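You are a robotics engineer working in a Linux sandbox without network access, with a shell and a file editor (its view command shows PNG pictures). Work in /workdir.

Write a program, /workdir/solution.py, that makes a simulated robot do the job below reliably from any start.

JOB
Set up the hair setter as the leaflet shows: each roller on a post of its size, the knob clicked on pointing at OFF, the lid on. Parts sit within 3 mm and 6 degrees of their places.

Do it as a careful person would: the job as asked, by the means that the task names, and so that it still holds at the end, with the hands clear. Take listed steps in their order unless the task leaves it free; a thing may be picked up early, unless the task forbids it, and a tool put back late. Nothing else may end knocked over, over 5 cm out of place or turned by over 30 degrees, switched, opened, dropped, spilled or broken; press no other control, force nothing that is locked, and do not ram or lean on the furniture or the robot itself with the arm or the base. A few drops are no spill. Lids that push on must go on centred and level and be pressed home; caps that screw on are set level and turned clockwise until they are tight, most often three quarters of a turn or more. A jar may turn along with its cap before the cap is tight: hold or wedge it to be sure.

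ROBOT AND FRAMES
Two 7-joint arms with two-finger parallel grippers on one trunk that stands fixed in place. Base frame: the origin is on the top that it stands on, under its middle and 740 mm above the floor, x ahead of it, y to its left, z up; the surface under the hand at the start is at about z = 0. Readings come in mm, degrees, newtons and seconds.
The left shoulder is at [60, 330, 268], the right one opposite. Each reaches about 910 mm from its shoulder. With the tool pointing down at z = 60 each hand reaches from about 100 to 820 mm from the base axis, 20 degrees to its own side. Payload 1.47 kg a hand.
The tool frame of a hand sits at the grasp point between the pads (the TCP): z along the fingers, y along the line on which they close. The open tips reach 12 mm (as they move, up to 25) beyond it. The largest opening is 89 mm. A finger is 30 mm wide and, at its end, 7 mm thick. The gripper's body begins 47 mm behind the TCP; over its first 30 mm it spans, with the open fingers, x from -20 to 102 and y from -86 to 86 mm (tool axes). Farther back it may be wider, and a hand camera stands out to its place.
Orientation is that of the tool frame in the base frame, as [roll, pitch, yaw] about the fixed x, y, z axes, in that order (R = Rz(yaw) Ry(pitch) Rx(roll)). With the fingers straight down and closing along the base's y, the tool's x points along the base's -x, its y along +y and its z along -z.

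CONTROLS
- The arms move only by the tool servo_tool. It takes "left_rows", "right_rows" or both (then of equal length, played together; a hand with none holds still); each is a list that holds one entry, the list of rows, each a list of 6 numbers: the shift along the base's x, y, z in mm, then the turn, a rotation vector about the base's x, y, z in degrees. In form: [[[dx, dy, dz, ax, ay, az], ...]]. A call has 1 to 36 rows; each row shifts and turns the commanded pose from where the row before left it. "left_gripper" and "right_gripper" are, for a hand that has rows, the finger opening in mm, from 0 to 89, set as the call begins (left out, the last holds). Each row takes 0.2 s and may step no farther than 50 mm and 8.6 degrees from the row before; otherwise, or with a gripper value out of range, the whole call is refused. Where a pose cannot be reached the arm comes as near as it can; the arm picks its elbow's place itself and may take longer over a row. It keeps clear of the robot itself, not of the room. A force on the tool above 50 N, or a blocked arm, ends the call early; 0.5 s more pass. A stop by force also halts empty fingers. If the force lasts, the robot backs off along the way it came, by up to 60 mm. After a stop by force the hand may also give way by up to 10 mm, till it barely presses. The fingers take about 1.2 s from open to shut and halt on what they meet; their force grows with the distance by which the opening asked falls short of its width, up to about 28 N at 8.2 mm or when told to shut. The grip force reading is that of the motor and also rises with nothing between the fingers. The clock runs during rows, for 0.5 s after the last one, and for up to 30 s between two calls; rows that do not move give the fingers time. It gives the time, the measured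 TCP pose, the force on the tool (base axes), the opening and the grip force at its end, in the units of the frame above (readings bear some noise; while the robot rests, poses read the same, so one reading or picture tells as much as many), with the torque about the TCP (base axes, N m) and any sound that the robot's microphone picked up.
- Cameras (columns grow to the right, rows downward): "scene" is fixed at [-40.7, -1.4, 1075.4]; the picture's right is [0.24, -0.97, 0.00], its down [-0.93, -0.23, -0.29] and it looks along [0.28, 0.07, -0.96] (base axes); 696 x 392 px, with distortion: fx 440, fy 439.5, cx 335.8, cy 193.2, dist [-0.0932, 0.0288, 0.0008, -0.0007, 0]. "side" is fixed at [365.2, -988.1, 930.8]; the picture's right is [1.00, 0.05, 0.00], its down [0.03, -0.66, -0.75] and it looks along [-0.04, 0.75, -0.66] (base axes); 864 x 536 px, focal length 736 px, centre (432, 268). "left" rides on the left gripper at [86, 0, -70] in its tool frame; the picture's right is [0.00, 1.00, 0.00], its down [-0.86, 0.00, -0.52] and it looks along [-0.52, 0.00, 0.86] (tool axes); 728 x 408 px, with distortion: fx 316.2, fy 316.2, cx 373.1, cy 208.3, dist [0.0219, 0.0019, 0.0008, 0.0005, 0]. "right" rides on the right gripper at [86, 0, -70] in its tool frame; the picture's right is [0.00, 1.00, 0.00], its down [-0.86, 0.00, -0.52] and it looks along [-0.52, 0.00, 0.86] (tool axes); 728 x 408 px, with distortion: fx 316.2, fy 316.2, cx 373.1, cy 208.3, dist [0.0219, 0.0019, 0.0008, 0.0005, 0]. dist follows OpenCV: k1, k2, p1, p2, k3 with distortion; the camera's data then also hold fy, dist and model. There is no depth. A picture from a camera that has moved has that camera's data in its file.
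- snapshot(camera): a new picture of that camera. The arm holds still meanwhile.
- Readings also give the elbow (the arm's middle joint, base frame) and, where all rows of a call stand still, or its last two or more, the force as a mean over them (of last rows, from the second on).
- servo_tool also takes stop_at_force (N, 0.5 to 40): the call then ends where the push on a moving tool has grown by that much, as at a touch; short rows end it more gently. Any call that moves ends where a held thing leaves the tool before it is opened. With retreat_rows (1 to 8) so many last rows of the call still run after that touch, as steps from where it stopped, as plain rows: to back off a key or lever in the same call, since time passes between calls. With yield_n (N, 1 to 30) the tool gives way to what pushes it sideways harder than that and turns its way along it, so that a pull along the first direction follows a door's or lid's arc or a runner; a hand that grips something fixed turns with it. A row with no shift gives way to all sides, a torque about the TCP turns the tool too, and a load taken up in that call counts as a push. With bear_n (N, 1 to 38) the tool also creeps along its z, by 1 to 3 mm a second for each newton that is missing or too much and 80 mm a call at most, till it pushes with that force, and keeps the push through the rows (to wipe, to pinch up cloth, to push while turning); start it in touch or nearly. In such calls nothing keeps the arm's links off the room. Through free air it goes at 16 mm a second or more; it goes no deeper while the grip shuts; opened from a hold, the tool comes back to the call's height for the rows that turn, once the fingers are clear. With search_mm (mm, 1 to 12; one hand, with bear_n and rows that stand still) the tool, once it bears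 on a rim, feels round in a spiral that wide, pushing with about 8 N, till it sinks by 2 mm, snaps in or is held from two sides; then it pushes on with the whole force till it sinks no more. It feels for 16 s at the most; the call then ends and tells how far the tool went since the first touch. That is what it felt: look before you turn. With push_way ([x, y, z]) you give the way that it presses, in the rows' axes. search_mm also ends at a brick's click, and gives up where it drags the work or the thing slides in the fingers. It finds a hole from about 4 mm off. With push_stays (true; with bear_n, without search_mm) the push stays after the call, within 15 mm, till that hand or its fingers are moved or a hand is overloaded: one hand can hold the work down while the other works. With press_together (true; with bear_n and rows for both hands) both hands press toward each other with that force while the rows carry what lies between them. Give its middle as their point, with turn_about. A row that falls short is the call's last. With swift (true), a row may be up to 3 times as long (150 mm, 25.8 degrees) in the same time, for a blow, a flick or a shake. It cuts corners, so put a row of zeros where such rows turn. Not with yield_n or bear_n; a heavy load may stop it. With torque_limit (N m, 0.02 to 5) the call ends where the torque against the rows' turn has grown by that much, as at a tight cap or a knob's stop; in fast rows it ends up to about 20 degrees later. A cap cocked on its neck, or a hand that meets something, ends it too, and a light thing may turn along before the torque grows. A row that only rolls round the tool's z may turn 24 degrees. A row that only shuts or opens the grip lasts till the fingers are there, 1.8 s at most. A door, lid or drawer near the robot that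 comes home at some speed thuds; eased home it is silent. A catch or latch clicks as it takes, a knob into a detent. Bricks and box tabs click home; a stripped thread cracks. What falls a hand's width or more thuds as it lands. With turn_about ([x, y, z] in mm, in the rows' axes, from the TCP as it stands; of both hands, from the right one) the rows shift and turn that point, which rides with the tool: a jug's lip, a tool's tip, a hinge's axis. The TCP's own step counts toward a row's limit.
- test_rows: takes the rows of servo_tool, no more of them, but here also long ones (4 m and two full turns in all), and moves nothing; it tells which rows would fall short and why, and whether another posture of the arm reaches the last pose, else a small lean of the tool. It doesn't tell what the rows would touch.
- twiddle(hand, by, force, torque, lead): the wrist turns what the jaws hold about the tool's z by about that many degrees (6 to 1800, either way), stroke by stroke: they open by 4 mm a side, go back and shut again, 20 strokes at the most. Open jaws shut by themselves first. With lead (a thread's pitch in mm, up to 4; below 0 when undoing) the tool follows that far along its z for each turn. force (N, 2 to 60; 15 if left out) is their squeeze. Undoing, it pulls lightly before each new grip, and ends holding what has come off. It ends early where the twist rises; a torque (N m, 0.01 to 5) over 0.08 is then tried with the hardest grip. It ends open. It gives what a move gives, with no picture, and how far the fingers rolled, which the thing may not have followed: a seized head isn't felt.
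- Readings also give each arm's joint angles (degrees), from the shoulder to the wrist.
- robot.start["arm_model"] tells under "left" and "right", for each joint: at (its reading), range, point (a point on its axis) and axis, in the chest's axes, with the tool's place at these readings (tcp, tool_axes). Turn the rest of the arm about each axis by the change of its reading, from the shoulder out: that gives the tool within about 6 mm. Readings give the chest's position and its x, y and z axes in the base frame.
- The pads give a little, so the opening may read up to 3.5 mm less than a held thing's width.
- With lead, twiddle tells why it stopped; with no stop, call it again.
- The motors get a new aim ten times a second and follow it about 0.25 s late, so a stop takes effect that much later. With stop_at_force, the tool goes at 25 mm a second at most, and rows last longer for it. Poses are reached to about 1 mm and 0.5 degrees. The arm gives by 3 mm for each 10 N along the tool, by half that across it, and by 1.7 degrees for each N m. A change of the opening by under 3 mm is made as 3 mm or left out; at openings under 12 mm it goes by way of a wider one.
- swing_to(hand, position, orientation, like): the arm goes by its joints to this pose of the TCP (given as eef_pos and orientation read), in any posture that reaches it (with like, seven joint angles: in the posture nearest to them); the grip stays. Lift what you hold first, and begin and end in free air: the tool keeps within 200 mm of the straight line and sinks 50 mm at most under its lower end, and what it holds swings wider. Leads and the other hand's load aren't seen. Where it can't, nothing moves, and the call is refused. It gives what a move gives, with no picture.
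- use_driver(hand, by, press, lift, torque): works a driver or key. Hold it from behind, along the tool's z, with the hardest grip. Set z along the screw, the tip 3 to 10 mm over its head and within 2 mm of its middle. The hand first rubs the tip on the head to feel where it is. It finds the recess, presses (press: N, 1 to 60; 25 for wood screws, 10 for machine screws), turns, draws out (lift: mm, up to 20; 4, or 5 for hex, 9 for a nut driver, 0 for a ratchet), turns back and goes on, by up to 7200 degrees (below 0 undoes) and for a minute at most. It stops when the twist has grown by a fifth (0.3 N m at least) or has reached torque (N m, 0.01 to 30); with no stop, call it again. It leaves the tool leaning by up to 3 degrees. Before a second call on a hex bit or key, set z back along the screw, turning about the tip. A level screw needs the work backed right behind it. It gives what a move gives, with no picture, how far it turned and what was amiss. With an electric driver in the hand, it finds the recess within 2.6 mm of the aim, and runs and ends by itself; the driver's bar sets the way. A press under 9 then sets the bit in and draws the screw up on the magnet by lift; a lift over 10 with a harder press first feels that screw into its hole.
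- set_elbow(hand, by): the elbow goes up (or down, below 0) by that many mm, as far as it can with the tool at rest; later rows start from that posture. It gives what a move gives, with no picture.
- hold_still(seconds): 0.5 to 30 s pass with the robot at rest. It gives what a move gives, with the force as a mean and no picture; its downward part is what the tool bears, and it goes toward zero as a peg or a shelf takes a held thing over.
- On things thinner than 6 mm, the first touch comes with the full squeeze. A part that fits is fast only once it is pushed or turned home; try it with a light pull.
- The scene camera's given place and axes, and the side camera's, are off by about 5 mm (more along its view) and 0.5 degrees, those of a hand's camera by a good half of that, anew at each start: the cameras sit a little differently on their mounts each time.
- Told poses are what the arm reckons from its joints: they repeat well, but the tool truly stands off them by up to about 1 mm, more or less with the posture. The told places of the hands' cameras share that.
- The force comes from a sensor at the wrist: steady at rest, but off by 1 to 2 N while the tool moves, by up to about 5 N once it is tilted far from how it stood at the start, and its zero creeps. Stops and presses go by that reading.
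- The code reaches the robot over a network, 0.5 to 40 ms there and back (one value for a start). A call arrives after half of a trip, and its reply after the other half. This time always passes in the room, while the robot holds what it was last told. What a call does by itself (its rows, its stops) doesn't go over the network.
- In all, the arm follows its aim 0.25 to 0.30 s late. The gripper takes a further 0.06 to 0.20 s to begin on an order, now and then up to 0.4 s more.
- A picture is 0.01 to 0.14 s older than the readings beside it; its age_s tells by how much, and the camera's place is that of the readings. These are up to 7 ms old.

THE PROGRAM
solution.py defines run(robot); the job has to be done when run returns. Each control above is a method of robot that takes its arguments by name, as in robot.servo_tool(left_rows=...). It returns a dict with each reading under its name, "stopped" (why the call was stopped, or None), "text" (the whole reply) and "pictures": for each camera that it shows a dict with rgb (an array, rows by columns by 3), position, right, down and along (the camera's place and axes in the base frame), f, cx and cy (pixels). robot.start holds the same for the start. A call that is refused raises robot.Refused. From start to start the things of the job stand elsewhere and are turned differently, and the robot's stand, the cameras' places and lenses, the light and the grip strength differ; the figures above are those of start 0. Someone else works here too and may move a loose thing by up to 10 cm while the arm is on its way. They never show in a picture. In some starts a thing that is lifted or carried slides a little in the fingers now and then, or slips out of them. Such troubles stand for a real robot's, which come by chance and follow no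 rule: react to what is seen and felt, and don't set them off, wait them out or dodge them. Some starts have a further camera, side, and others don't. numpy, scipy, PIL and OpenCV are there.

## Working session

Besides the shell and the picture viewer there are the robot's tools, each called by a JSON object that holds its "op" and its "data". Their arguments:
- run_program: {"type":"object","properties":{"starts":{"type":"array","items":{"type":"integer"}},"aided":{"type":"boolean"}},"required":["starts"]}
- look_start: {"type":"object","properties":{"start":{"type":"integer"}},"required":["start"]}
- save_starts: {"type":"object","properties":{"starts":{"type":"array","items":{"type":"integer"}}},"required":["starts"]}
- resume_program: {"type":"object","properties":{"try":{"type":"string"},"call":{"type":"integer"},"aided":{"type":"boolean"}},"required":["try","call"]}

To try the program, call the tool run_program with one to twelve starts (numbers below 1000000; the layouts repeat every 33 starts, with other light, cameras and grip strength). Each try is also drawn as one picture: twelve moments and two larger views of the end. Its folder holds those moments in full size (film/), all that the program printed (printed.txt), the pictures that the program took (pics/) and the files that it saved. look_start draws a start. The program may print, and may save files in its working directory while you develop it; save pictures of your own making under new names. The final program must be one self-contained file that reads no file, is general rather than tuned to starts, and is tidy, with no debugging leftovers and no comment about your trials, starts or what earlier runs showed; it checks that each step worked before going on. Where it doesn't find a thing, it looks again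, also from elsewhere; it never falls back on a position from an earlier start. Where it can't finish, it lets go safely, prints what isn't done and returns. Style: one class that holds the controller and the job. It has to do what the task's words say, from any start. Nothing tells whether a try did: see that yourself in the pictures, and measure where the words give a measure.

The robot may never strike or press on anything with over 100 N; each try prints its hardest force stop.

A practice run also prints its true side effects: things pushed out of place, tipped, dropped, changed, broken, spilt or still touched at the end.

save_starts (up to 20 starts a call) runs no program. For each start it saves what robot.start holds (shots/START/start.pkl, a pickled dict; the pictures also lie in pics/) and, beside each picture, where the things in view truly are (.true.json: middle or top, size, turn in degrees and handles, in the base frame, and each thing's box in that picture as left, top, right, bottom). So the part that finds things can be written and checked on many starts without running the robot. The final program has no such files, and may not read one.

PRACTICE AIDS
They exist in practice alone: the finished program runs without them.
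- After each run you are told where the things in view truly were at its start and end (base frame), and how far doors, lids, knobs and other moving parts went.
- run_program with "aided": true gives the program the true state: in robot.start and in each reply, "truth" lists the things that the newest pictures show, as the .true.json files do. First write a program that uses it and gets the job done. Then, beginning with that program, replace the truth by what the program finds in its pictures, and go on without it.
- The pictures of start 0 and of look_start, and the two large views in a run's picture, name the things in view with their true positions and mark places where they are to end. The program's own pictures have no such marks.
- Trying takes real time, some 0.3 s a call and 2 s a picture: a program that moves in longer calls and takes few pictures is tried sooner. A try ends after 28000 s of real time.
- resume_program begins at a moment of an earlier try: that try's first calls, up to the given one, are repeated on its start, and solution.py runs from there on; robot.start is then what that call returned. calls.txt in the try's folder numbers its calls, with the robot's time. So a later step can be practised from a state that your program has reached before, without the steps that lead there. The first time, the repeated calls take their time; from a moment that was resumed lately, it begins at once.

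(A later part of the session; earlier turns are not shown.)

```bash
cd /workdir && cat src/d_fit.py src/b_things.py
```

```text
# ---------------------------------------------------------------- fitting shapes to edges
#
# An edge point is a row of twelve numbers: its place, the way along the edge, the way out of the shape, and the
# weights of a view's three channels whose sum drops by about 1 on that way out.

ANY_CHANGE = (0, 0, 0)


def edge_points(points, along, out, contrast):
    return np.concatenate(np.broadcast_arrays(points, along, out, np.array(contrast, float)), -1)


def line_edges(start, end, spacing, out, contrast):
    start, end = np.array(start, float), np.array(end, float)
    return edge_points(np.linspace(start, end, int(length(end - start) / spacing) + 2), end - start, out, contrast)


def ring_edges(radius, z, count, contrast, x=0., y=0.):
    out = circle(1, 0, count)
    return edge_points(circle(radius, z, count, x, y), np.cross(UP, out), out, contrast)


def frame_edges(half_x, half_y, z, spacing, contrast):
    points, out = rectangle(half_x, half_y, z, spacing)
    return edge_points(points, np.cross(UP, out), out, contrast)


def grazing_normals(eye, radius):
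    """A circle's two normals at which the lines of sight from the eye graze it."""
    aside = np.arccos(min(1, radius / max(length(eye), 1e-6)))
    angles = np.arctan2(eye[1], eye[0]) + np.array([aside, -aside])
    return np.stack([np.cos(angles), np.sin(angles)], 1) if aside > .3 else []


def cylinder_edges(eye, radius, low, high, contrast, spacing=3.):
    """The outline of an upright cylinder as the eye sees it."""
    found = []
    for z, end_shows in ((low, eye[2] < low), (high, eye[2] > high)):
        ring = ring_edges(radius, z, int(2 * np.pi * radius / spacing), contrast)
        found.append(ring[(ring[:, 6:8] @ eye[:2] > radius) != end_shows])
    for x, y in grazing_normals(eye[:2], radius):
        found.append(line_edges((radius * x, radius * y, low + 1), (radius * x, radius * y, high - 1), 1.5 * spacing,
                                (x, y, 0), contrast))
    return np.concatenate(found)


def box_edges(eye, low, high, rounding, contrast, spacing=6.):
    """The outline of a box with rounded edges as the eye sees it."""
    corners = np.array([low, high], float) + [[rounding], [-rounding]]
    found = []
    for axis, first, second in product(range(3), (0, 1), (0, 1)):
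        across = [(axis + 1) % 3, (axis + 2) % 3]
        corner = corners[(first, second), across]
        for normal in grazing_normals(eye[across] - corner, rounding):
            if (normal * [first - .5, second - .5] >= 0).all():
                ends, out = corners + [[3], [-3]], np.zeros(3)
                ends[:, across], out[across] = corner + rounding * normal, normal
                found.append(line_edges(*ends, spacing, out, contrast))
    return np.concatenate(found)


def in_sight(view, points, solids):
    """Whether no solid stands between the points and the camera."""
    ray = points[:, None] + unit(view.pose[:3, 3] - points)[:, None] * np.geomspace(4, 150, 26)[:, None]
    return (distance(ray, solids, 5) > np.linspace(0, 2, 26)).all(1)


def edge_responses(view, pose, shape, screens, reach):
    """Looks across each edge point of a shape in steps of half a pixel, up to the reach in pixels.

    Gives the drop at each step, and by how many pixels a shift and turn of the pose moves each point."""
    edges = shape(view, carry(np.linalg.inv(pose), [view.pose[:3, 3]])[0])
    edges = edges[in_sight(view, carry(pose, edges[:, :3]), screens)]
    if not len(edges):
        return np.zeros((0, 4 * reach + 1)), np.zeros((0, 6))
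    sight = (carry(pose, edges[:, :3]) - view.pose[:3, 3]) @ pose[:3, :3]
    normal = unit(np.cross(edges[:, 3:6], sight))
    normal *= np.sign((normal * edges[:, 6:9]).sum(1))[:, None]
    pixel = length(sight)[:, None] / view.lens[0, 0]
    steps = np.arange(-reach - 1, reach + 1.1, .5)[:, None]
    pixels = project(view, carry(pose, edges[:, None, :3] + (normal * pixel)[:, None] * steps))
    values, free = sample(view.channels, pixels), sample(view.free, pixels) > .99
    change, weights = values[:, :-4] - values[:, 4:], edges[:, None, 9:]
    drops = np.where(weights.any(-1), (change * weights).sum(-1), length(change * (8, 8, 3)) - .12)
    drops *= free[:, :-4] & free[:, 4:]
    shown = free[:, 2 * reach:2 * reach + 5].all(1)
    motion = np.stack([normal, np.radians(np.cross(edges[:, :3], normal))], 1) @ pose[:3, :3].T
    return drops[shown], (motion.reshape(-1, 6) / pixel)[shown]


def all_responses(views, pose, shape, screens, reach):
    return map(np.concatenate, zip(*[edge_responses(view, pose, shape, screens, reach) for view in views]))


def search_level(views, pose, shape, screens, shift, turn):
    """The pose, within a level shift and a turn about the vertical, whose edges fit best."""
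    reach = 36
    drops, motion = all_responses(views, pose, shape, screens, reach)
    if not len(drops):
        return pose
    scores = cv2.blur(np.tanh(2 * drops).astype(np.float32), (3, 1))
    shifts = np.arange(-shift, shift + .1, 1.)
    steps = np.array(list(product(shifts, shifts, [0], [0], [0], np.arange(-turn, turn + .1, .5))))
    columns = np.clip(np.rint(2 * (steps @ motion.T + reach)).astype(int), 0, 4 * reach)
    return nudged(pose, steps[scores[np.arange(len(scores)), columns].sum(1).argmax()])


def fit_shape(views, guess, shape, screens, spread):
    """Fits a shape's pose to the edges near it. The spread tells how far the guess may be off in its six ways.

    Gives the pose, the share and the count of edge points that fit, the merit (that count less the others), and the
    doubt in each of the six ways."""
    total, firmness = np.zeros(6), np.diag(1 / np.square(spread))
    for tolerance in (3, 2, 1.4, 1, .8):
        reach = int(2 * tolerance + 2)
        drops, motion = all_responses(views, nudged(guess, total), shape, screens, reach)
        before, here, after = drops[:, :-2], drops[:, 1:-1], drops[:, 2:]
        offsets = np.arange(.5 - reach, reach, .5) + (after - before) / np.maximum(2 * here - before - after, 1e-6) / 4
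        strength = np.tanh(2 * here) * ((here >= before) & (here > after) & (here > .15))
        step, rows = np.zeros(6), np.arange(len(drops))
        for _ in range(4):
            trust = strength / (1 + ((offsets - (motion @ step)[:, None]) / (1.5 * tolerance)) ** 2) ** 2
            best = trust.argmax(1)
            weighted = motion * trust[rows, best][:, None]
            normal = weighted.T @ motion + firmness
            step = np.linalg.solve(normal, weighted.T @ offsets[rows, best] - firmness @ total)
        total += step
    fits = (np.abs(offsets[rows, best] - motion @ step) < 1.2) & (strength[rows, best] > 0)
    return Record(pose=nudged(guess, total), share=fits.sum() / max(len(fits), 1), count=fits.sum(),
                  merit=2 * fits.sum() - len(fits), doubt=np.sqrt(np.linalg.inv(normal).diagonal()))


def setter_shape(view, eye):
    dark, bright = (0, 0, -5), (0, 0, 5)
    found = [frame_edges(*PLATE_HALF, DECK, 3, dark), box_edges(eye, BODY_LOW, BODY_HIGH, ROUNDING, (10, 0, 0)),
             ring_edges(RING_RADII[0], RING_TOP, 30, dark, *RING), frame_edges(*RIM_HALF, RIM, 9, dark),
             ring_edges(RING_RADII[1], RING_TOP, 30, bright, *RING),
             frame_edges(*np.add(RIM_HALF, WALL), RIM, 9, bright)]
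    for k, (x, y, _) in enumerate(np.roll(circle(DIAL_RADIUS, 0, 8, *SHAFT)[::-1], 2, 0)[:7]):
        found.append(ring_edges(1.1 + .1 * k, DECK + .4, 8, dark, x, y))
    for kind, column in product(ROLLERS, POST_COLUMNS):
        ring = ring_edges(PARTS[kind].post_flat, POST_TOP, 12, (-4, 8, 2), column, PARTS[kind].row)
        found.append(ring[(ring[:, 6:9] * unit(eye - ring[:, :3])).sum(1) < -.25])
    return np.concatenate(found)


def finger_shape(view, _):
    """The fingers' outline, in the frame of the hand's camera as it is told."""
    dark = (0, 0, -3)
    lines = [((15, 3, -1.1), (15, 6, -1.1), .5, (1, 0, 1)), ((16, 7, -2), (16, 7, -14), 1.3, (0, 1, 0)),
             ((-14.6, .1, -6), (-14.6, .1, -26), 1.5, (0, -1, 0)), ((-10, .1, -.9), (10, .1, -.9), 1.9, (0, -1, 1)),
             ((8, 13.9, -16), (8, 13.9, -26), 1.3, (0, 1, 0))]
    one = np.concatenate([line_edges(*line, dark) for line in lines])
    one[:, 1:3] += view.opening / 2, tip_reach(view.opening)
    both = np.concatenate([one, one * ([1, -1, 1] * 3 + [1, 1, 1])])
    tool = np.linalg.inv(view.pose) @ view.tool
    return edge_points(carry(tool, both[:, :3]), both[:, 3:6] @ tool[:3, :3].T, both[:, 6:9] @ tool[:3, :3].T, dark)


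def thing_shape(kind, on_table):
    """A thing's outline, and the marks on the end that faces the eye."""
    part = PARTS[kind]
    hue = np.r_[6 * unit(np.array(HUES[part.colour])), 0]
    radius, top = part.radius - {'knob': .6, 'holder': .1, 'lid': 1.2}.get(kind, .25), part.height - .2

    def shape(_, eye):
        outline = cylinder_edges(eye, radius, 1 if kind == 'holder' else 0, top, hue, 2.)
        brim = ring_edges(radius, top * (eye[2] > 0), 30, hue / 2 + (0, 0, 4))
        near = brim[:, 6:8] @ eye[:2] > radius
        above, below = [], []
        if kind in ROLLERS:
            outline[outline[:, 5] != 0, :2] *= 1 - .5 / radius
            above = [ring_edges(3, top + .3, 20, (0, 0, 2) - hue / 2), brim[near]]
            below = [ring_edges(part.post + 1.5, 0, 20, (0, 0, -4) - hue / 2), brim[near]]
        elif kind == 'holder':
            above = [ring_edges(22, top, 40, (0, 0, -4))]
        elif kind == 'knob':
            outline[:, 9:] = np.where(outline[:, 2:3] < top, (4, 0, -3), (10, 0, -1))
            above = [line_edges((2, y, top + .7), (13, y, top + .7), 1, (0, y, 0), (0, 0, 3)) for y in (1.6, -1.6)]
        else:
            box = box_edges(eye, (-LID_HALF[0], -LID_HALF[1], -.5), (*LID_HALF, LID_TOP), 1.5, (14, 4, -3), 4.)
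            foot = ring_edges(14.2, LID_TOP + .7, 40, (6, 0, -2))
            outline = np.concatenate([box[on_table | (box[:, 2] > LID_TOP - 3)], foot[foot[:, 6:8] @ unit(eye[:2]) > .3],
                                      ring_edges(radius, top, 30, (6, 0, -1))[~near]])
        if part.colour == 'brown' and not on_table:
            outline[:, 9:] = ANY_CHANGE
        return np.concatenate([outline] + (above if eye[2] > top + 25 else below if eye[2] < -25 else []))
    return shape


def turned_to_mark(views, kind, pose):
    """Turns a knob's or holder's pose till its stripes lie on bright ones in the views."""
    if kind not in STRIPES:
        return pose
    z, width, stripes = STRIPES[kind]
    patch = [(x, y, 0) for y in (-width, 0, width) for x in range(-4, 5)]
    points = np.concatenate([carry(make_pose([x, y, z], rot('z', way)), patch) for x, y, way in stripes])
    poses, total = pose @ make_pose(axes=rot('z', np.arange(360))), np.zeros(360)
    for view in [view for view in views if (np.linalg.inv(pose) @ view.pose)[2, 3] > z]:
        pixels = project(view, carry(poses, points)).reshape(360, -1, 3, 9, 2)
        light = sample(view.channels, pixels)[..., 2]
        total += ((light[:, :, 1] - light[:, :, ::2].max(2)) * sample(view.free, pixels).min(2)).sum((1, 2))
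    return poses[total.argmax()]


def fit_thing(views, kind, guess, screens, spread=(2, 2, .05, .05, .05, 4)):
    """Fits a thing near where it is thought to be."""
    shape = thing_shape(kind, guess[2, 3] < 5)
    guess = turned_to_mark(views, kind, search_level(views, guess, shape, screens, 9, 3 * (kind == 'lid')))
    fit = fit_shape(views, guess, shape, screens, spread)
    fit.pose = unrolled(turned_to_mark(views, kind, fit.pose) if kind == 'holder' else fit.pose)
    return fit


def best_fit(fits):
    return max(fits, key=lambda fit: fit.merit)


def fit_either_way(views, kind, guess, screens):
    """Fits a thing, with its ends swapped if its marks clearly say so."""
    fit = fit_thing(views, kind, guess, screens)
    if kind == 'lid':
        return fit
    other = fit_thing(views, kind, fit.pose @ flipped(kind), screens)
    return other if other.merit > fit.merit + 10 else fit


def fit_fallen(views, kind, spot, screens):
    """Fits a thing at a spot: as resting on the table in any way, or else as leaning anyhow."""
    stances = [(0, 0), (180, 0)] + [(90, yaw) for yaw in range(0, 360, 15)]
    fit = best_fit(fit_thing(views, kind, leaning_pose(kind, spot[:2], *stance), screens) for stance in stances)
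    if is_sound(fit, .8):
        return fit
    stances = [(lean, yaw) for lean in range(0, 181, 18)
               for yaw in np.linspace(0, 360, int(20 * np.sin(np.radians(lean))) + 2)[1:]]
    loose = (5, 5, 5, 10, 10, 10)
    free = best_fit(fit_thing(views, kind, leaning_pose(kind, spot, *stance), screens, loose) for stance in stances)
    free = best_fit(fit_thing(views, kind, pose, screens, loose) for pose in (free.pose, free.pose @ flipped(kind)))
    return free if free.share > fit.share + .1 else fit


def fit_held(view, kind, held):
    """Fits a thing in the fingers, also where it has slid in them."""
    shape, screens = thing_shape(kind, False), finger_solids(view.tool, view.opening)
    views = [without(unmasked(view), screens, 2)]
    fit = fit_shape(views, view.tool @ held, shape, screens, (.4, .4, .4, .3, .3, 2))
    if fit.share > .78:
        return fit
    pad = view.tool @ make_pose([0, 0, tip_reach(view.opening) - PAD])
    guesses = [pad @ make_pose([x, 0, z], rot('y', turn)) @ np.linalg.inv(pad) @ view.tool @ held
               for x, z, turn in product((0, -4, 4), (0, -4, 4, 8, 12), (0, -4, 4, -9, 9))]
    slid = max((fit_shape(views, guess, shape, screens, (2, 2, 2, 2, 2, 3)) for guess in guesses),
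               key=lambda other: other.share)
    return slid if slid.share > fit.share + .12 else fit


def is_sound(fit, share=.6):
    return fit.share > share and fit.count > 25


def colour_share(views, kind, pose, screens):
    """How much of a thing's top shows its colour; None where it isn't in view."""
    part = PARTS[kind]
    points = carry(pose, circle(part.radius - (1.5 if kind == 'holder' else 5), part.height, 16))
    shown = seen = 0
    for view in views:
        pixels = project(view, points)
        free = sample(view.free, pixels) * in_sight(view, points, screens)
        shown += sample(view.colours[part.colour], pixels) @ free
        seen += free.sum()
    return shown / seen if seen > 7 else None


def shows_at(views, kind, pose):
    return ((colour_share(views, kind, pose, []) or 0) > .6
            and any(is_sound(fit_thing([view], kind, pose, []), .75) for view in views))


def find_things(views, table, screens, counts):
    """Finds up to so many upright things of each kind on the table. Each is sure if its edges bear it out."""
    things, rest = [], [without(view, screens, 3) for view in views]
    for kind in ROLLERS + ('holder', 'lid', 'knob'):
        found = [Record(kind=kind, pose=pose, place=None)
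                 for pose in find_standing(views if kind in ROLLERS else rest, kind, table, screens, counts[kind])]
        for thing in found if kind == 'lid' else []:
            thing.pose = best_fit(fit_shape(views, nudged(thing.pose, [0, 0, 0, 0, 0, yaw]), thing_shape(kind, True),
                                            screens, (4, 4, .05, .05, .05, 4)) for yaw in range(0, 180, 6)).pose
        rest = [without(view, [body for thing in found for body in thing_solids(thing)], 4) for view in rest]
        things += found
    for thing in things:
        others = [body for other in things if other is not thing for body in thing_solids(other)]
        fits = [fit_thing([view], thing.kind, thing.pose, screens + others) for view in views]
        thing.sure = sum(fit.merit for fit in fits) >= .5 * sum(fit.count for fit in fits)
        thing.ratio = sum(fit.merit for fit in fits) / max(1, sum(fit.count for fit in fits))
        if is_sound(best_fit(fits)):
            thing.pose = best_fit(fits).pose
    return things


# ---------------------------------------------------------------- the hair setter's build

DECK, RIM, RING_TOP, SHAFT_TOP, POST_TOP = 42., 49., 51., 54., 92.
BODY_LOW, BODY_HIGH, ROUNDING = (-103.5, -86., 3.), (178.5, 86., DECK), 8.
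PLATE_HALF, RIM_HALF, WALL = (91.9, 67.9), (99.6, 75.7), 2.4
POST_COLUMNS = (-69., -23., 23., 69.)
SHAFT, DIAL_RADIUS = (139., -40.), 23.
RING, RING_RADII = (139., 40.), (25.7, 29.)
LID_HALF, LID_TOP = (97., 73.), 71.7
ROLLERS = ('large', 'medium', 'small')
ORDER = ROLLERS + ('knob', 'holder', 'lid')

# radius and height: of the round part that is gripped; depth: how far the finger tips go below its top;
# seat, entry: heights of its underside when it is home, and where it first meets its place;
# period: the turn after which it looks the same (a roller does after any).
PARTS = {
    'large': Record(count=4, colour='purple', radius=16., height=62., depth=20, seat=DECK, entry=POST_TOP,
                    period=1, row=44., post=9.5, post_flat=7.2),
    'medium': Record(count=4, colour='pink', radius=13., height=62., depth=20, seat=DECK, entry=POST_TOP,
                     period=1, row=-3., post=7., post_flat=4.9),
    'small': Record(count=4, colour='teal', radius=10.5, height=62., depth=20, seat=DECK, entry=POST_TOP,
                    period=1, row=-45., post=5., post_flat=2.6),
    'knob': Record(count=1, colour='brown', radius=15., height=18., depth=13, seat=DECK + 2, entry=SHAFT_TOP,
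                   period=360),
    'holder': Record(count=1, colour='yellow', radius=25., height=42., depth=20, seat=DECK, entry=RING_TOP, period=360),
    'lid': Record(count=1, colour='brown', radius=14., height=95., depth=18, seat=DECK, entry=RIM, period=180)}

# Bright stripes that tell how a thing is turned, the knob's pointer and the tops of the clips: their height, their
# width, and x, y and direction of each.
STRIPES = {'knob': (18.3, 3.5, [(8, 0, 0)]),
           'holder': (40, 1.7, [(-.6, -14.7, 14), (2.2, -10.8, -14), (-2.6, -7, 16), (-1.8, -3.4, -13), (2.2, -.1, 12),
                                (-2, 3.6, -11), (-2, 7, 11), (2.4, 10.8, -7), (-1, 14.3, 6)])}


def places(kind):
    """Where things of this kind belong, in the setter's frame. The knob's x axis is its pointer."""
    part = PARTS[kind]
    if kind in ROLLERS:
        return [make_pose([x, part.row, part.seat]) for x in POST_COLUMNS]
    middle = {'knob': SHAFT, 'holder': RING, 'lid': (0, 0)}[kind]
    return [make_pose([*middle, part.seat], rot('z', 90 if kind == 'knob' else 0))]


def flipped(kind):
    """The pose, in a thing's own frame, at which it fills the same room with its ends swapped."""
    return make_pose(UP * PARTS[kind].height, DOWN)


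def leaning_pose(kind, middle, lean, yaw):
    """The pose of a thing that leans so far toward the yaw. If its middle has no z, it rests on the table."""
    part = PARTS[kind]
    middle = [*middle, part.radius if lean == 90 else part.height / 2][:3]
    return make_pose(middle, rot('z', yaw) @ rot('y', lean)) @ make_pose(-UP * part.height / 2)


def setter_solids(pose):
    x, y = RIM_HALF
    solids = [solid(pose, (-96, 173), (-78, 78), (0, DECK), 8), solid(pose, *SHAFT, (0, SHAFT_TOP), 3),
              solid(pose, *RING, (0, RING_TOP - 2), RING_RADII[1])]
    solids += [solid(pose, (s * x, s * (x + 3))[::s], (-y - 3, y + 3), (0, RIM)) for s in (1, -1)]
    solids += [solid(pose, (-x, x), (s * y, s * (y + 3))[::s], (0, RIM)) for s in (1, -1)]
    return solids + [solid(pose, column, PARTS[kind].row, (0, POST_TOP - 1), PARTS[kind].post)
                     for kind in ROLLERS for column in POST_COLUMNS]


def thing_solids(thing):
    part = PARTS[thing.kind]
    solids = [solid(thing.pose, 0, 0, (0, part.height), part.radius)]
    if thing.kind == 'lid':
        solids.append(solid(thing.pose, (-LID_HALF[0], LID_HALF[0]), (-LID_HALF[1], LID_HALF[1]), (0, LID_TOP)))
    return solids


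def finger_solids(tool, opening):
    tip, half = tip_reach(opening) - 1, opening / 2
    return [solid(tool, (-x, x), (s * (half + .5), s * (half + y))[::s], (tip - 55, tip - z))
            for s in (1, -1) for x, y, z in ((16, 7.5, 0), (9, 14.5, 10))]


def thing_outline(kind):
    part = PARTS[kind]
    if kind == 'lid':
        return np.concatenate([rectangle(*LID_HALF, z, 16, 0)[0] for z in (0, LID_TOP / 2, LID_TOP)])
    return np.concatenate([circle(part.radius, z, 10) for z in (0, part.height / 2, part.height)])


def rectangle(half_x, half_y, z, spacing, inset=3):
    """Points along a rectangle's sides, and their outward normals."""
    points, normals = [], []
    for turn, (out, along) in zip((0, 90, 180, 270), ((half_x, half_y), (half_y, half_x)) * 2):
        run = np.linspace(inset - along, along - inset, int(2 * along / spacing) + 1)
        points.append(np.stack([np.full_like(run, out), run, np.full_like(run, z)], 1) @ rot('z', turn).T)
        normals.append(np.tile(rot('z', turn)[:, 0], (len(run), 1)))
    return np.concatenate(points), np.concatenate(normals)


def leaflet_solids(pose):
    """The leaflet's frame lies in the middle of its lower edge, with x toward its back."""
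    return [solid(pose @ make_pose([-8, 0, 0], rot('y', 29)), (0, 50), (-222, 222), (0, 318)),
            solid(pose, (120, 200), (-222, 222), (0, 220))]


def wall_solids(table):
    """Walls stand behind the table and to its left."""
    depth, width, _ = table.half
    return [solid(table.pose, (depth, depth + 200), (-2000, 2000), (0, 1500)),
            solid(table.pose, (-2000, 2000), (width + 40, width + 200), (0, 1500))]
```

```bash
cd /workdir && cat src/a_geom.py src/c_vision.py
```

```text
"""Sets up the hair setter in the leaflet's order: large, medium and small rollers, knob, clip holder, lid.

Lengths are in mm and angles in degrees. A pose is a 4 x 4 matrix. A thing's frame lies in the middle of its
underside, with z up along its axis. The setter's frame lies on the table under the middle of its hot plate, with x
toward the knob's end and y toward the large posts.
"""
from itertools import product
from types import SimpleNamespace as Record

import cv2
import numpy as np
from scipy.spatial.transform import Rotation

# ---------------------------------------------------------------- geometry

UP = np.array([0., 0, 1])


def rot(axis, degrees):
    """Rotation matrices about 'x', 'y' or 'z'."""
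    angle = np.radians(np.asarray(degrees, float))
    i, j = {'x': (1, 2), 'y': (2, 0), 'z': (0, 1)}[axis]
    m = np.broadcast_to(np.eye(3), angle.shape + (3, 3)).copy()
    m[..., i, i] = m[..., j, j] = np.cos(angle)
    m[..., j, i] = np.sin(angle)
    m[..., i, j] = -np.sin(angle)
    return m


def make_pose(place=(0, 0, 0), axes=np.eye(3)):
    place = np.asarray(place, float)
    pose = np.zeros(np.broadcast_shapes(place.shape[:-1], axes.shape[:-2]) + (4, 4))
    pose[..., :3, :3], pose[..., :3, 3], pose[..., 3, 3] = axes, place, 1
    return pose


def shifted(pose, by):
    return make_pose(by) @ pose


def nudged(pose, step):
    """The pose after a shift and a turn about its origin (six numbers), both in the outer axes."""
    return make_pose(pose[:3, 3] + step[:3], Rotation.from_rotvec(step[3:], degrees=True).as_matrix() @ pose[:3, :3])


def carry(pose, points):
    """Points (n x 3) of the pose's frame, in the outer frame."""
    return np.asarray(points, float) @ np.swapaxes(pose[..., :3, :3], -1, -2) + pose[..., None, :3, 3]


def step_between(start, goal):
    """Shift and rotation vector, in the outer axes, that lead from one pose to another."""
    turn = Rotation.from_matrix(goal[..., :3, :3] @ np.swapaxes(start[..., :3, :3], -1, -2))
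    return np.concatenate([goal[..., :3, 3] - start[..., :3, 3], turn.as_rotvec(degrees=True)], -1)


def axis_change(start, goal):
    """The least motion that brings one pose's origin and z axis onto those of another, nearby pose."""
    turn = Rotation.from_rotvec(np.cross(start[:3, 2], goal[:3, 2])).as_matrix()
    return make_pose(goal[:3, 3], turn) @ make_pose(-start[:3, 3])


def length(vectors):
    return np.linalg.norm(vectors, axis=-1)


def unit(vectors):
    return vectors / np.maximum(length(vectors), 1e-9)[..., None]


def wrap(degrees, period=360):
    return (degrees + period / 2) % period - period / 2


def yaw_of(pose):
    return np.degrees(np.arctan2(pose[1, 0], pose[0, 0]))


def lean_of(pose):
    return np.degrees(np.arccos(np.clip(pose[2, 2], -1, 1)))


def levelled(pose):
    return make_pose(pose[:3, 3], rot('z', yaw_of(pose)))


def unrolled(pose):
    """A lying thing's pose, turned about its axis till x points down. Other poses stay as they are."""
    if abs(pose[2, 2]) > .9:
        return pose
    return pose @ make_pose(axes=rot('z', np.degrees(np.arctan2(-pose[2, 1], -pose[2, 0]))))


def circle(radius, z, count, x=0., y=0.):
    angle = np.arange(count) * 2 * np.pi / count
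    return np.stack([x + radius * np.cos(angle), y + radius * np.sin(angle), np.full(count, float(z))], 1)


def solid(pose, x, y, z, radius=0.):
    """An upright prism in the pose's frame: the box with these ranges, widened all round by the radius."""
    low, high = np.array([np.broadcast_to(v, 2) for v in (x, y, z)], float).T
    return Record(pose=pose @ make_pose((low + high) / 2), half=(high - low) / 2, radius=radius)


def distance(points, solids, limit=90.):
    """Signed distance from each point to the nearest solid, up to the limit."""
    flat = points.reshape(-1, 3)
    nearest = np.full(len(flat), limit)
    low, high = flat.min(0) - limit, flat.max(0) + limit
    for body in solids:
        axes, middle = body.pose[:3, :3], body.pose[:3, 3]
        extent = np.abs(axes) @ (body.half + [body.radius, body.radius, 0])
        if (middle + extent < low).any() or (middle - extent > high).any():
            continue
        x, y, z = (np.abs((flat - middle) @ axes) - body.half).T
        side = np.hypot(np.maximum(x, 0), np.maximum(y, 0)) + np.minimum(np.maximum(x, y), 0) - body.radius
        whole = np.hypot(np.maximum(side, 0), np.maximum(z, 0)) + np.minimum(np.maximum(side, z), 0)
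        nearest = np.minimum(nearest, whole)
    return nearest.reshape(points.shape[:-1])


# ---------------------------------------------------------------- the robot's build

HANDS = ('left', 'right')
SIDE = {'left': 1, 'right': -1}
JOINT_LOW = np.array([-175., -116, -175, -3, -175, -95, -175])
JOINT_HIGH = np.array([175., 118, 175, 181, 175, 178, 175])
LINKS = np.array([[0, 0, 0], [0, 0, 0], [0, 0, 293], [52.5, 0, 0], [-77.5, 0, 342.5], [0, 0, 0], [-76, 0, 97]])
FLANGE_TO_TOOL = make_pose([0, 0, 149.85], rot('z', 180))
DOWN = rot('x', 180)

# Spheres round the right arm (the left is its mirror image): link, x, y, z, radius.
ARM_SPHERES = np.array([
    (0, 0, 0, -60, 50), (0, 0, 0, 0, 55), (0, 0, 70, 0, 56),
    (1, 0, 72, 55, 54), (1, 0, 70, 112, 56), (1, 0, 10, 108, 52), (1, 0, 0, 165, 48),
    (2, 0, 0, -80, 48), (2, 25, 12, -35, 52), (2, 52, 20, 0, 50), (2, 52, -25, 0, 48), (2, 52, -68, 0, 50),
    (3, -40, -75, 38, 44), (3, -77, -62, 78, 50), (3, -77, -5, 85, 52), (3, -77, 0, 135, 48), (3, -77, 0, 180, 48),
    (4, 0, -35, -125, 42), (4, 0, -62, -80, 36), (4, 0, -60, -35, 38), (4, 0, -50, 0, 44),
    (5, 0, 10, 0, 48), (5, -38, 0, 10, 48), (5, -76, 0, -10, 46), (5, -76, 0, 35, 44), (5, -76, 0, 80, 46)], float)
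ARM_LINK = ARM_SPHERES[:, 0].astype(int)

# What stands fixed: the arms' columns with their feet, and the mast with its foot, bracket and head.
TRUNK = [solid(np.eye(4), 60, y, z, radius) for y in (330, -330) for z, radius in (((0, 12), 64), ((0, 230), 48))] + [
    solid(np.eye(4), -10, 0, (0, 50), 48), solid(np.eye(4), (-120, 73), (-27, 27), (84, 105)),
    solid(np.eye(4), -8, 0, (0, 90), 38), solid(make_pose([-4, 0, 104], rot('y', -11)), 0, 0, (0, 660), 20),
    solid(np.eye(4), (-210, -60), (-110, 110), (670, 870))]


def other_hand(hand):
    return HANDS[hand == 'left']


def shoulder(hand):
    return np.array([60., 330 * SIDE[hand], 268])


def joint_signs(hand):
    """Turns readings into angles about +z and +y of each link, and back."""
    return np.where(np.arange(7) % 2, 1., -SIDE[hand])


def link_poses(hand, joints):
    """Poses of the seven links and of the tool."""
    joints = np.asarray(joints, float)
    pose, poses = make_pose(shoulder(hand)), []
    for k in range(7):
        pose = pose @ make_pose(LINKS[k], rot('zy'[k % 2], joints[..., k]))
        poses.append(pose)
    return np.stack(poses + [pose @ FLANGE_TO_TOOL], -3)


def postures(hand, tool):
    """Elbow-up joint angles that reach a tool pose, and how far each swings the elbow aside, the least first."""
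    upper, fore = LINKS[2] + LINKS[3], LINKS[4]
    q7 = np.arange(-170., 171)
    link6 = tool @ np.linalg.inv(make_pose(LINKS[6], rot('z', q7)) @ FLANGE_TO_TOOL)
    wrist = link6[:, :3, 3] - shoulder(hand)
    bend = (length(wrist) ** 2 - upper @ upper - fore @ fore) / (2 * length(upper) * length(fore))
    q4 = np.degrees(np.arccos(np.clip(bend, -.99, .99)) + np.arctan2(upper[0], upper[2]) - np.arctan2(fore[0], fore[2]))
    elbow_turn = rot('y', q4)
    span = unit(upper + elbow_turn @ fore)
    hinge = np.broadcast_to([0., 1, 0], span.shape)
    triangle = np.stack([span, hinge, np.cross(span, hinge)], -1)
    forearm = np.einsum('nij,ni->nj', triangle, elbow_turn[:, :, 2])
    # The arm's triangle turns about the line from shoulder to wrist till the forearm is square to the wrist's hinge.
    line, wrist_hinge = unit(wrist), link6[:, :3, 1]
    along = (wrist_hinge * line).sum(1)
    across = wrist_hinge - along[:, None] * line
    cos = -forearm[:, 0] * along / (forearm[:, 2] * np.maximum(length(across), 1e-9))
    sideways = np.cross(line, unit(across))
    sin = np.sqrt(np.clip(1 - cos ** 2, 0, 1)) * np.sign(sideways[:, 2])
    outward = cos[:, None] * unit(across) + sin[:, None] * sideways
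    link3 = np.stack([line, np.cross(outward, line), outward], -1) @ triangle.transpose(0, 2, 1)
    rest = (link3 @ elbow_turn).transpose(0, 2, 1) @ link6[:, :3, :3]
    way = np.where(link3[:, 2, 0] < 0, 1, -1)
    q1, q2, q3, q5, q6 = np.degrees([
        np.arctan2(way * link3[:, 1, 2], way * link3[:, 0, 2]), way * np.arccos(np.clip(link3[:, 2, 2], -1, 1)),
        np.arctan2(way * link3[:, 2, 1], -way * link3[:, 2, 0]), np.arctan2(-rest[:, 0, 1], rest[:, 1, 1]),
        np.arctan2(-rest[:, 2, 0], rest[:, 2, 2])])
    joints = np.stack([q1, q2, q3, q4, q5, q6, q7], 1)
    aside = np.degrees(np.arccos(np.clip(outward[:, 2] / np.maximum(length(line[:, :2]), 1e-9), -1, 1)))
    good = (np.abs(bend) < .97) & (np.abs(cos) < 1) & (aside < 65) & (np.abs(q5) < 110) & (q6 > 12) & in_range(joints)
    kept = []
    for k in sorted(np.flatnonzero(good), key=lambda k: aside[k]):
        if all(abs(q7[k] - q7[other]) > 11 for other in kept):
            kept.append(k)
    return joints[kept[:9]], aside[kept[:9]]


def in_range(joints, margin=4):
    return ((joints > JOINT_LOW + margin) & (joints < JOINT_HIGH - margin)).all(-1)


def follow(hand, joints, tools):
    """The postures that lead from each of these postures along the tool poses, and whether they keep up."""
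    trail, kept_up = [], True
    for tool in tools:
        for _ in range(3):
            links = link_poses(hand, joints)
            axes = np.stack([links[:, k, :3, 2 - k % 2] for k in range(7)], 1)
            lever = links[:, 7:, :3, 3] - links[:, :7, :3, 3]
            jacobian = np.concatenate([np.radians(np.cross(axes, lever)), axes], -1)
            error = step_between(links[:, 7], tool)
            gram = jacobian.transpose(0, 2, 1) @ jacobian + 1e-3 * np.eye(6)
            joints = joints + (jacobian @ np.linalg.solve(gram, error[..., None]))[..., 0]
        kept_up = kept_up & (length(error) < .5) & in_range(joints, 2.5) & (joints[:, 3] > 35)
        trail.append(joints)
    return np.stack(trail, 1), kept_up


def tip_reach(opening):
    """How far the finger tips stand out beyond the TCP."""
    return np.sqrt(55 ** 2 - (opening / 2 - 9) ** 2) - 30


def hand_spheres(opening):
    """Spheres (x, y, z, radius) round the fingers, the gripper's body and the camera, in the tool's frame."""
    tip, half = tip_reach(opening), opening / 2
    finger = [(x, half + 3.5, tip - z, 4) for x in (-11.5, -4, 4, 11.5) for z in (4, 11, 19, 28, 38)]
    finger += [(x, half + 9, tip - z, 5.5) for x in (-5, 5) for z in (16, 24, 33, 44)]
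    finger += [(0, half + y, tip - z, radius) for y, z, radius in ((8, 52, 15), (24, 62, 13), (38, 73, 13))]
    body = [(x, y, -62, 20) for x in (-6, 16) for y in (-35, -12, 12, 35)]
    body += [(3, y, z, 44) for y in (-16, 16) for z in (-97, -135)]
    body += [(-43, 0, -101, 30), (92, 0, -82, 25), (58, 0, -108, 16)]
    return np.array(finger + [(x, -y, z, radius) for x, y, z, radius in finger] + body)


def arm_spheres(hand, links):
    """Middles of the spheres round an arm whose links have these poses."""
    local = ARM_SPHERES[:, None, 1:4] * [1, -SIDE[hand], 1]
    return carry(links[..., ARM_LINK, :, :], local)[..., 0, :]


def gap_between(middles, radii, other_middles, other_radii):
    """The least gap between two sets of spheres."""
    gaps = length(middles[..., :, None, :] - other_middles[..., None, :, :]) - radii[:, None] - other_radii
    return gaps.min((-1, -2))


# ---------------------------------------------------------------- pictures

# Hues as log(red / green) and log(blue / green), less those of the table top.
HUES = {'purple': (.40, .62), 'pink': (.54, .30), 'teal': (-.55, .15), 'yellow': (.24, -.32), 'brown': (.33, -.01)}
MAP_X, MAP_Y = (-100, 900), (-1050, 1050)


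def make_view(picture):
    """A picture with its camera's data. Its layers are the two hues and the log of the brightness."""
    axes = Rotation.from_matrix(np.array([picture[k] for k in ('right', 'down', 'along')], float).T).as_matrix()
    red, green, blue = cv2.split(np.log(cv2.GaussianBlur(picture['rgb'].astype(np.float32), (0, 0), .6) + 4))
    lens = np.array([[picture['f'], 0, picture['cx']], [0, picture.get('fy', picture['f']), picture['cy']], [0, 0, 1]])
    return Record(pose=make_pose(picture['position'], axes), lens=lens, rgb=picture['rgb'],
                  distortion=np.array(picture.get('dist', np.zeros(5)), float),
                  layers=cv2.merge([red - green, blue - green, (red + green + blue) / 3]),
                  free=np.ones(red.shape, np.float32))


def project(view, points, pose=None):
    """Pixels of points; those that lie far outside the camera's field get a pixel far outside the picture."""
    pose = view.pose if pose is None else pose
    local = (points - pose[:3, 3]) @ pose[:3, :3]
    x, y = np.moveaxis(local[..., :2] / np.maximum(local[..., 2:], 1e-3), -1, 0)
    k1, k2, p1, p2, k3 = view.distortion
    r = np.minimum(x * x + y * y, 4)
    gain = 1 + r * (k1 + r * (k2 + r * k3))
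    bent = np.stack([x * gain + 2 * p1 * x * y + p2 * (r + 2 * x * x),
                     y * gain + 2 * p2 * x * y + p1 * (r + 2 * y * y)], -1)
    return np.where(r[..., None] < 4, bent * view.lens.diagonal()[:2] + view.lens[:2, 2], -9999)


def sample(image, pixels):
    """The image's values at pixels (an array whose last axis holds column and row); zero outside it."""
    grid = pixels.astype(np.float32).reshape(-1, pixels.shape[-2], 2)
    return cv2.remap(image, grid, None, cv2.INTER_LINEAR).reshape(pixels.shape[:-1] + image.shape[2:])


def hide(view, points):
    """Marks what the points' hull covers as not to be trusted."""
    pixels = project(view, points)
    pixels = pixels[pixels[:, 0] > -9999].round().astype(np.int32)
    if len(pixels) > 2:
        cv2.fillConvexPoly(view.free, cv2.convexHull(pixels), 0)


def hide_spheres(view, middles, radii):
    for middle, radius in zip(middles, radii):
        sight = middle - view.pose[:3, 3]
        if length(sight) > 1.3 * radius:
            first = unit(np.cross(sight, view.pose[:3, 0]))
            ring = circle(radius / np.sqrt(1 - (radius / length(sight)) ** 2), 0, 16)
            hide(view, middle + ring @ np.array([first, np.cross(unit(sight), first), UP]))


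def without(view, solids, margin):
    """A copy of the view in which the solids, grown by the margin, are hidden."""
    view = Record(**{**vars(view), 'free': view.free.copy()})
    for body in solids:
        corners = np.array(list(product((-1, 1), np.linspace(-1, 1, 5), np.linspace(-1, 1, 9))))
        hide(view, carry(body.pose, (corners[:, None] * (body.half + margin * UP)
                                     + circle(body.radius + margin, 0, 12)).reshape(-1, 3)))
    return view


def unmasked(view):
    return Record(**{**vars(view), 'free': np.ones_like(view.free)})


def ramp(value, low, high):
    return np.clip((value - low) / (high - low), 0, 1).astype(np.float32)


def table_tone(view):
    """The layers' values on the table top: the commonest hue between the arms."""
    pixels = project(view, ground((60, 460), (-390, 390), 8, 0))
    tones = sample(cv2.blur(view.layers, (3, 3)), pixels)[sample(view.free, pixels) > .99]
    if len(tones) < 300:
        raise RuntimeError('the table is not to be seen')
    alike = length(tones[::20, None, :2] - tones[:, :2]) < .03
    return np.median(tones[alike[alike.sum(1).argmax()]], 0)


def sort_colours(view, tone):
    """Sets, for each colour, how much each pixel looks like it (0 to 1)."""
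    smooth = cv2.GaussianBlur(view.layers, (0, 0), 1)
    table = (length(smooth[..., :2] - tone[:2]) < .045) & (view.free > 0)
    if table.mean() > .04:
        tone = np.median(smooth[table], 0)
    view.layers = view.layers - tone.astype(np.float32)
    hue, light = view.layers[..., :2], view.layers[..., 2]
    green = np.exp(light - hue.sum(-1) / 3)
    red, blue = green * np.exp(np.moveaxis(hue, -1, 0))
    view.channels = cv2.merge([red - green, blue - green, (red + green + blue) / 3])
    view.colours = {}
    for name, typical in HUES.items():
        way = unit(np.array(typical))
        along, off = hue @ way, np.abs(hue @ [-way[1], way[0]])
        view.colours[name] = ramp(along / np.hypot(*typical), .4, .65) * ramp(np.arctan2(off, along), .36, .2)
    view.colours['brown'] *= ramp(light, .3, .05)
    soft = smooth[..., :2] - tone[:2]
    view.colours['table'] = ramp(length(soft), .15, .1) * ramp(soft[..., 0], .085, .05)
    view.colours['tint'] = ramp(length(soft - (.08, .035)), .075, .05) * ramp(light, .4, .25)
    view.colours['dull'] = ramp(hue[..., 0], .1, .17) * ramp(np.abs(hue[..., 1] - .03), .2, .13)
    view.colours['cream'] = ramp(length(soft - (.15, .03)), .09, .05) * ramp(light, -.2, .1)
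    view.colours['white'] = ramp(length(soft - (.13, .11)), .09, .05) * ramp(light, -.1, .2)


def ground(xs, ys, cell, z):
    """A level grid of points."""
    x, y = np.meshgrid(np.arange(*xs, cell), np.arange(*ys, cell), indexing='ij')
    return np.stack([x, y, np.full(x.shape, float(z))], -1)


def colour_map(views, points, colours):
    """How much of each colour the views show at these points, and how many views show them."""
    total, seen = 0, 0
    for view in views:
        pixels = project(view, points)
        free = sample(view.free, pixels)
        total = total + np.stack([sample(view.colours[name], pixels) * free for name in colours])
        seen = seen + free
    return total / np.maximum(seen, 1e-3), seen


def best_match(views, table, z, colours, pattern, reach, yaws, cell=5):
    """The level pose on the table at which a pattern of weights for the colours fits best, and how well (0 to 1)."""
    points = ground(MAP_X, MAP_Y, cell, z)
    maps, _ = colour_map(views, points, colours)
    inside = on_top(table, points, 40)
    patch = ground((-reach, reach + 1), (-reach, reach + 1), cell, 0)
    best, best_score = None, -np.inf
    for yaw in yaws:
        x, y, _ = np.moveaxis(patch @ rot('z', yaw), -1, 0)
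        weights = np.array(pattern(x, y), np.float32)
        score = inside * sum(cv2.filter2D(layer, -1, weight, borderType=cv2.BORDER_CONSTANT)
                             for layer, weight in zip(maps, weights)) / weights.max(0).sum()
        if score.max() > best_score:
            at = np.unravel_index(score.argmax(), score.shape)
            best, best_score = make_pose(points[at] * [1, 1, 0], rot('z', yaw)), score.max()
    return best, best_score


def on_top(table, points, margin):
    """Whether the points lie over the table, so far from its edge."""
    return (np.abs(carry(np.linalg.inv(table.pose), points)[..., :2]) < table.half[:2] - margin).all(-1)


def find_setter(views, table):
    def pattern(x, y):
        plate = (np.abs(x) < PLATE_HALF[0]) & (np.abs(y) < PLATE_HALF[1])
        body = (np.abs(x - 38) < 141) & (np.abs(y) < 85)
        around = (np.abs(x - 38) < 156) & (np.abs(y) < 100) & ~body
        deck = body & ~plate
        return .4 * plate - .6 * deck, 1. * deck - .7 * plate - .7 * around, .7 * around - body
    return best_match(views, table, DECK, ('brown', 'cream', 'table'), pattern, 220, np.arange(0, 360, 3))[0]


def find_leaflet(views, table):
    """The leaflet's solids; none if it isn't seen."""
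    def pattern(x, y):
        sheet = (x > 0) & (x < 25) & (np.abs(y) < 210)
        around = (x > -25) & (x < 15) & (np.abs(y) < 245) & ~sheet
        return 1. * sheet - around, .5 * around - sheet
    pose, score = best_match(views, table, 0, ('white', 'table'), pattern, 250, np.arange(-40, 41, 1.5))
    return leaflet_solids(pose) if score > .4 else []


def find_table(views):
    """The table top as a solid."""
    points = ground(MAP_X, MAP_Y, 5, 0)
    shown = np.max([colour_map([view], points, ('table',))[0][0] for view in views], 0)
    top = cv2.morphologyEx((cv2.blur(shown, (3, 3)) > .7).astype(np.uint8), cv2.MORPH_OPEN, np.ones((5, 5)))
    _, labels, stats, _ = cv2.connectedComponentsWithStats(top)
    cells = points[(labels > 0) & (stats[labels, cv2.CC_STAT_AREA] > 2000)]
    boxes = [(np.percentile(cells @ rot('z', yaw), (.2, 99.8), axis=0), yaw) for yaw in np.arange(-25, 25, .5)]
    box, yaw = min(boxes, key=lambda entry: np.ptp(entry[0][:, 0]) * np.ptp(entry[0][:, 1]))
    return solid(make_pose(axes=rot('z', yaw)), box[:, 0], box[:, 1], (-50, 0))


def far_colour(kind):
    """From afar, a small brown thing shows only as dull."""
    return {'brown': 'dull'}.get(PARTS[kind].colour, PARTS[kind].colour)


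def find_standing(views, kind, table, solids, count):
    """The poses of up to so many upright things of a kind on the table, beside the solids."""
    if not count:
        return []
    part, cell = PARTS[kind], 4
    heights = np.linspace(LID_TOP + 4 if kind == 'lid' else 4, part.height - 2, 4)
    (own, bare, tint), seen = (np.mean(layers, 0) for layers in zip(*[
        colour_map(views, ground(MAP_X, MAP_Y, cell, z), (far_colour(kind), 'table', 'tint')) for z in heights]))
    far = length(ground((-68, 69), (-68, 69), cell, 0))

    def mean(layer, inner, outer):
        weights = ramp(far, inner - 3, inner) * ramp(far, outer + 2, outer - 2)
        return cv2.filter2D(layer, -1, weights / weights.sum())
    score = mean(own - bare, 0, part.radius) - .7 * mean(own, part.radius + 8, part.radius + 16)
    if kind == 'lid':
        score = .7 * score + .5 * mean(tint, 25, 66)
    points = ground(MAP_X, MAP_Y, cell, 0)
    score[~on_top(table, points, 5) | (seen < .5) | (distance(points + 20 * UP, solids[:1]) < 0)] = -1
    found = []
    while len(found) < count and score.max() > (.2 if kind == 'holder' else .4):
        point = points[np.unravel_index(score.argmax(), score.shape)]
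        found.append(make_pose(point))
        score[length(points - point) < 2 * part.radius + 4] = -1
    return found


def colour_spot(views, kind, table, xs=MAP_X, ys=MAP_Y):
    """The middle of the spot over the table at which the views agree best on a kind's colour, or None."""
    points = np.stack([ground(xs, ys, 4, z) for z in range(6, 125, 9)])
    votes = []
    for layer in points:
        (own, bare), seen = colour_map(views, layer, (far_colour(kind), 'table'))
        votes.append(cv2.GaussianBlur((1.3 * own - .7 * bare - .3) * seen, (0, 0), 1.2))
    votes = np.array(votes) * on_top(table, points, 0) * (1 - points[..., 2] / 600)
    if votes.max() < .5:
        return None
    peak = points[np.unravel_index(votes.argmax(), votes.shape)]
    near = (length(points - peak) < max(PARTS[kind].height - 10, 30)) & (votes > .6 * votes.max())
    return points[near].mean(0)
```

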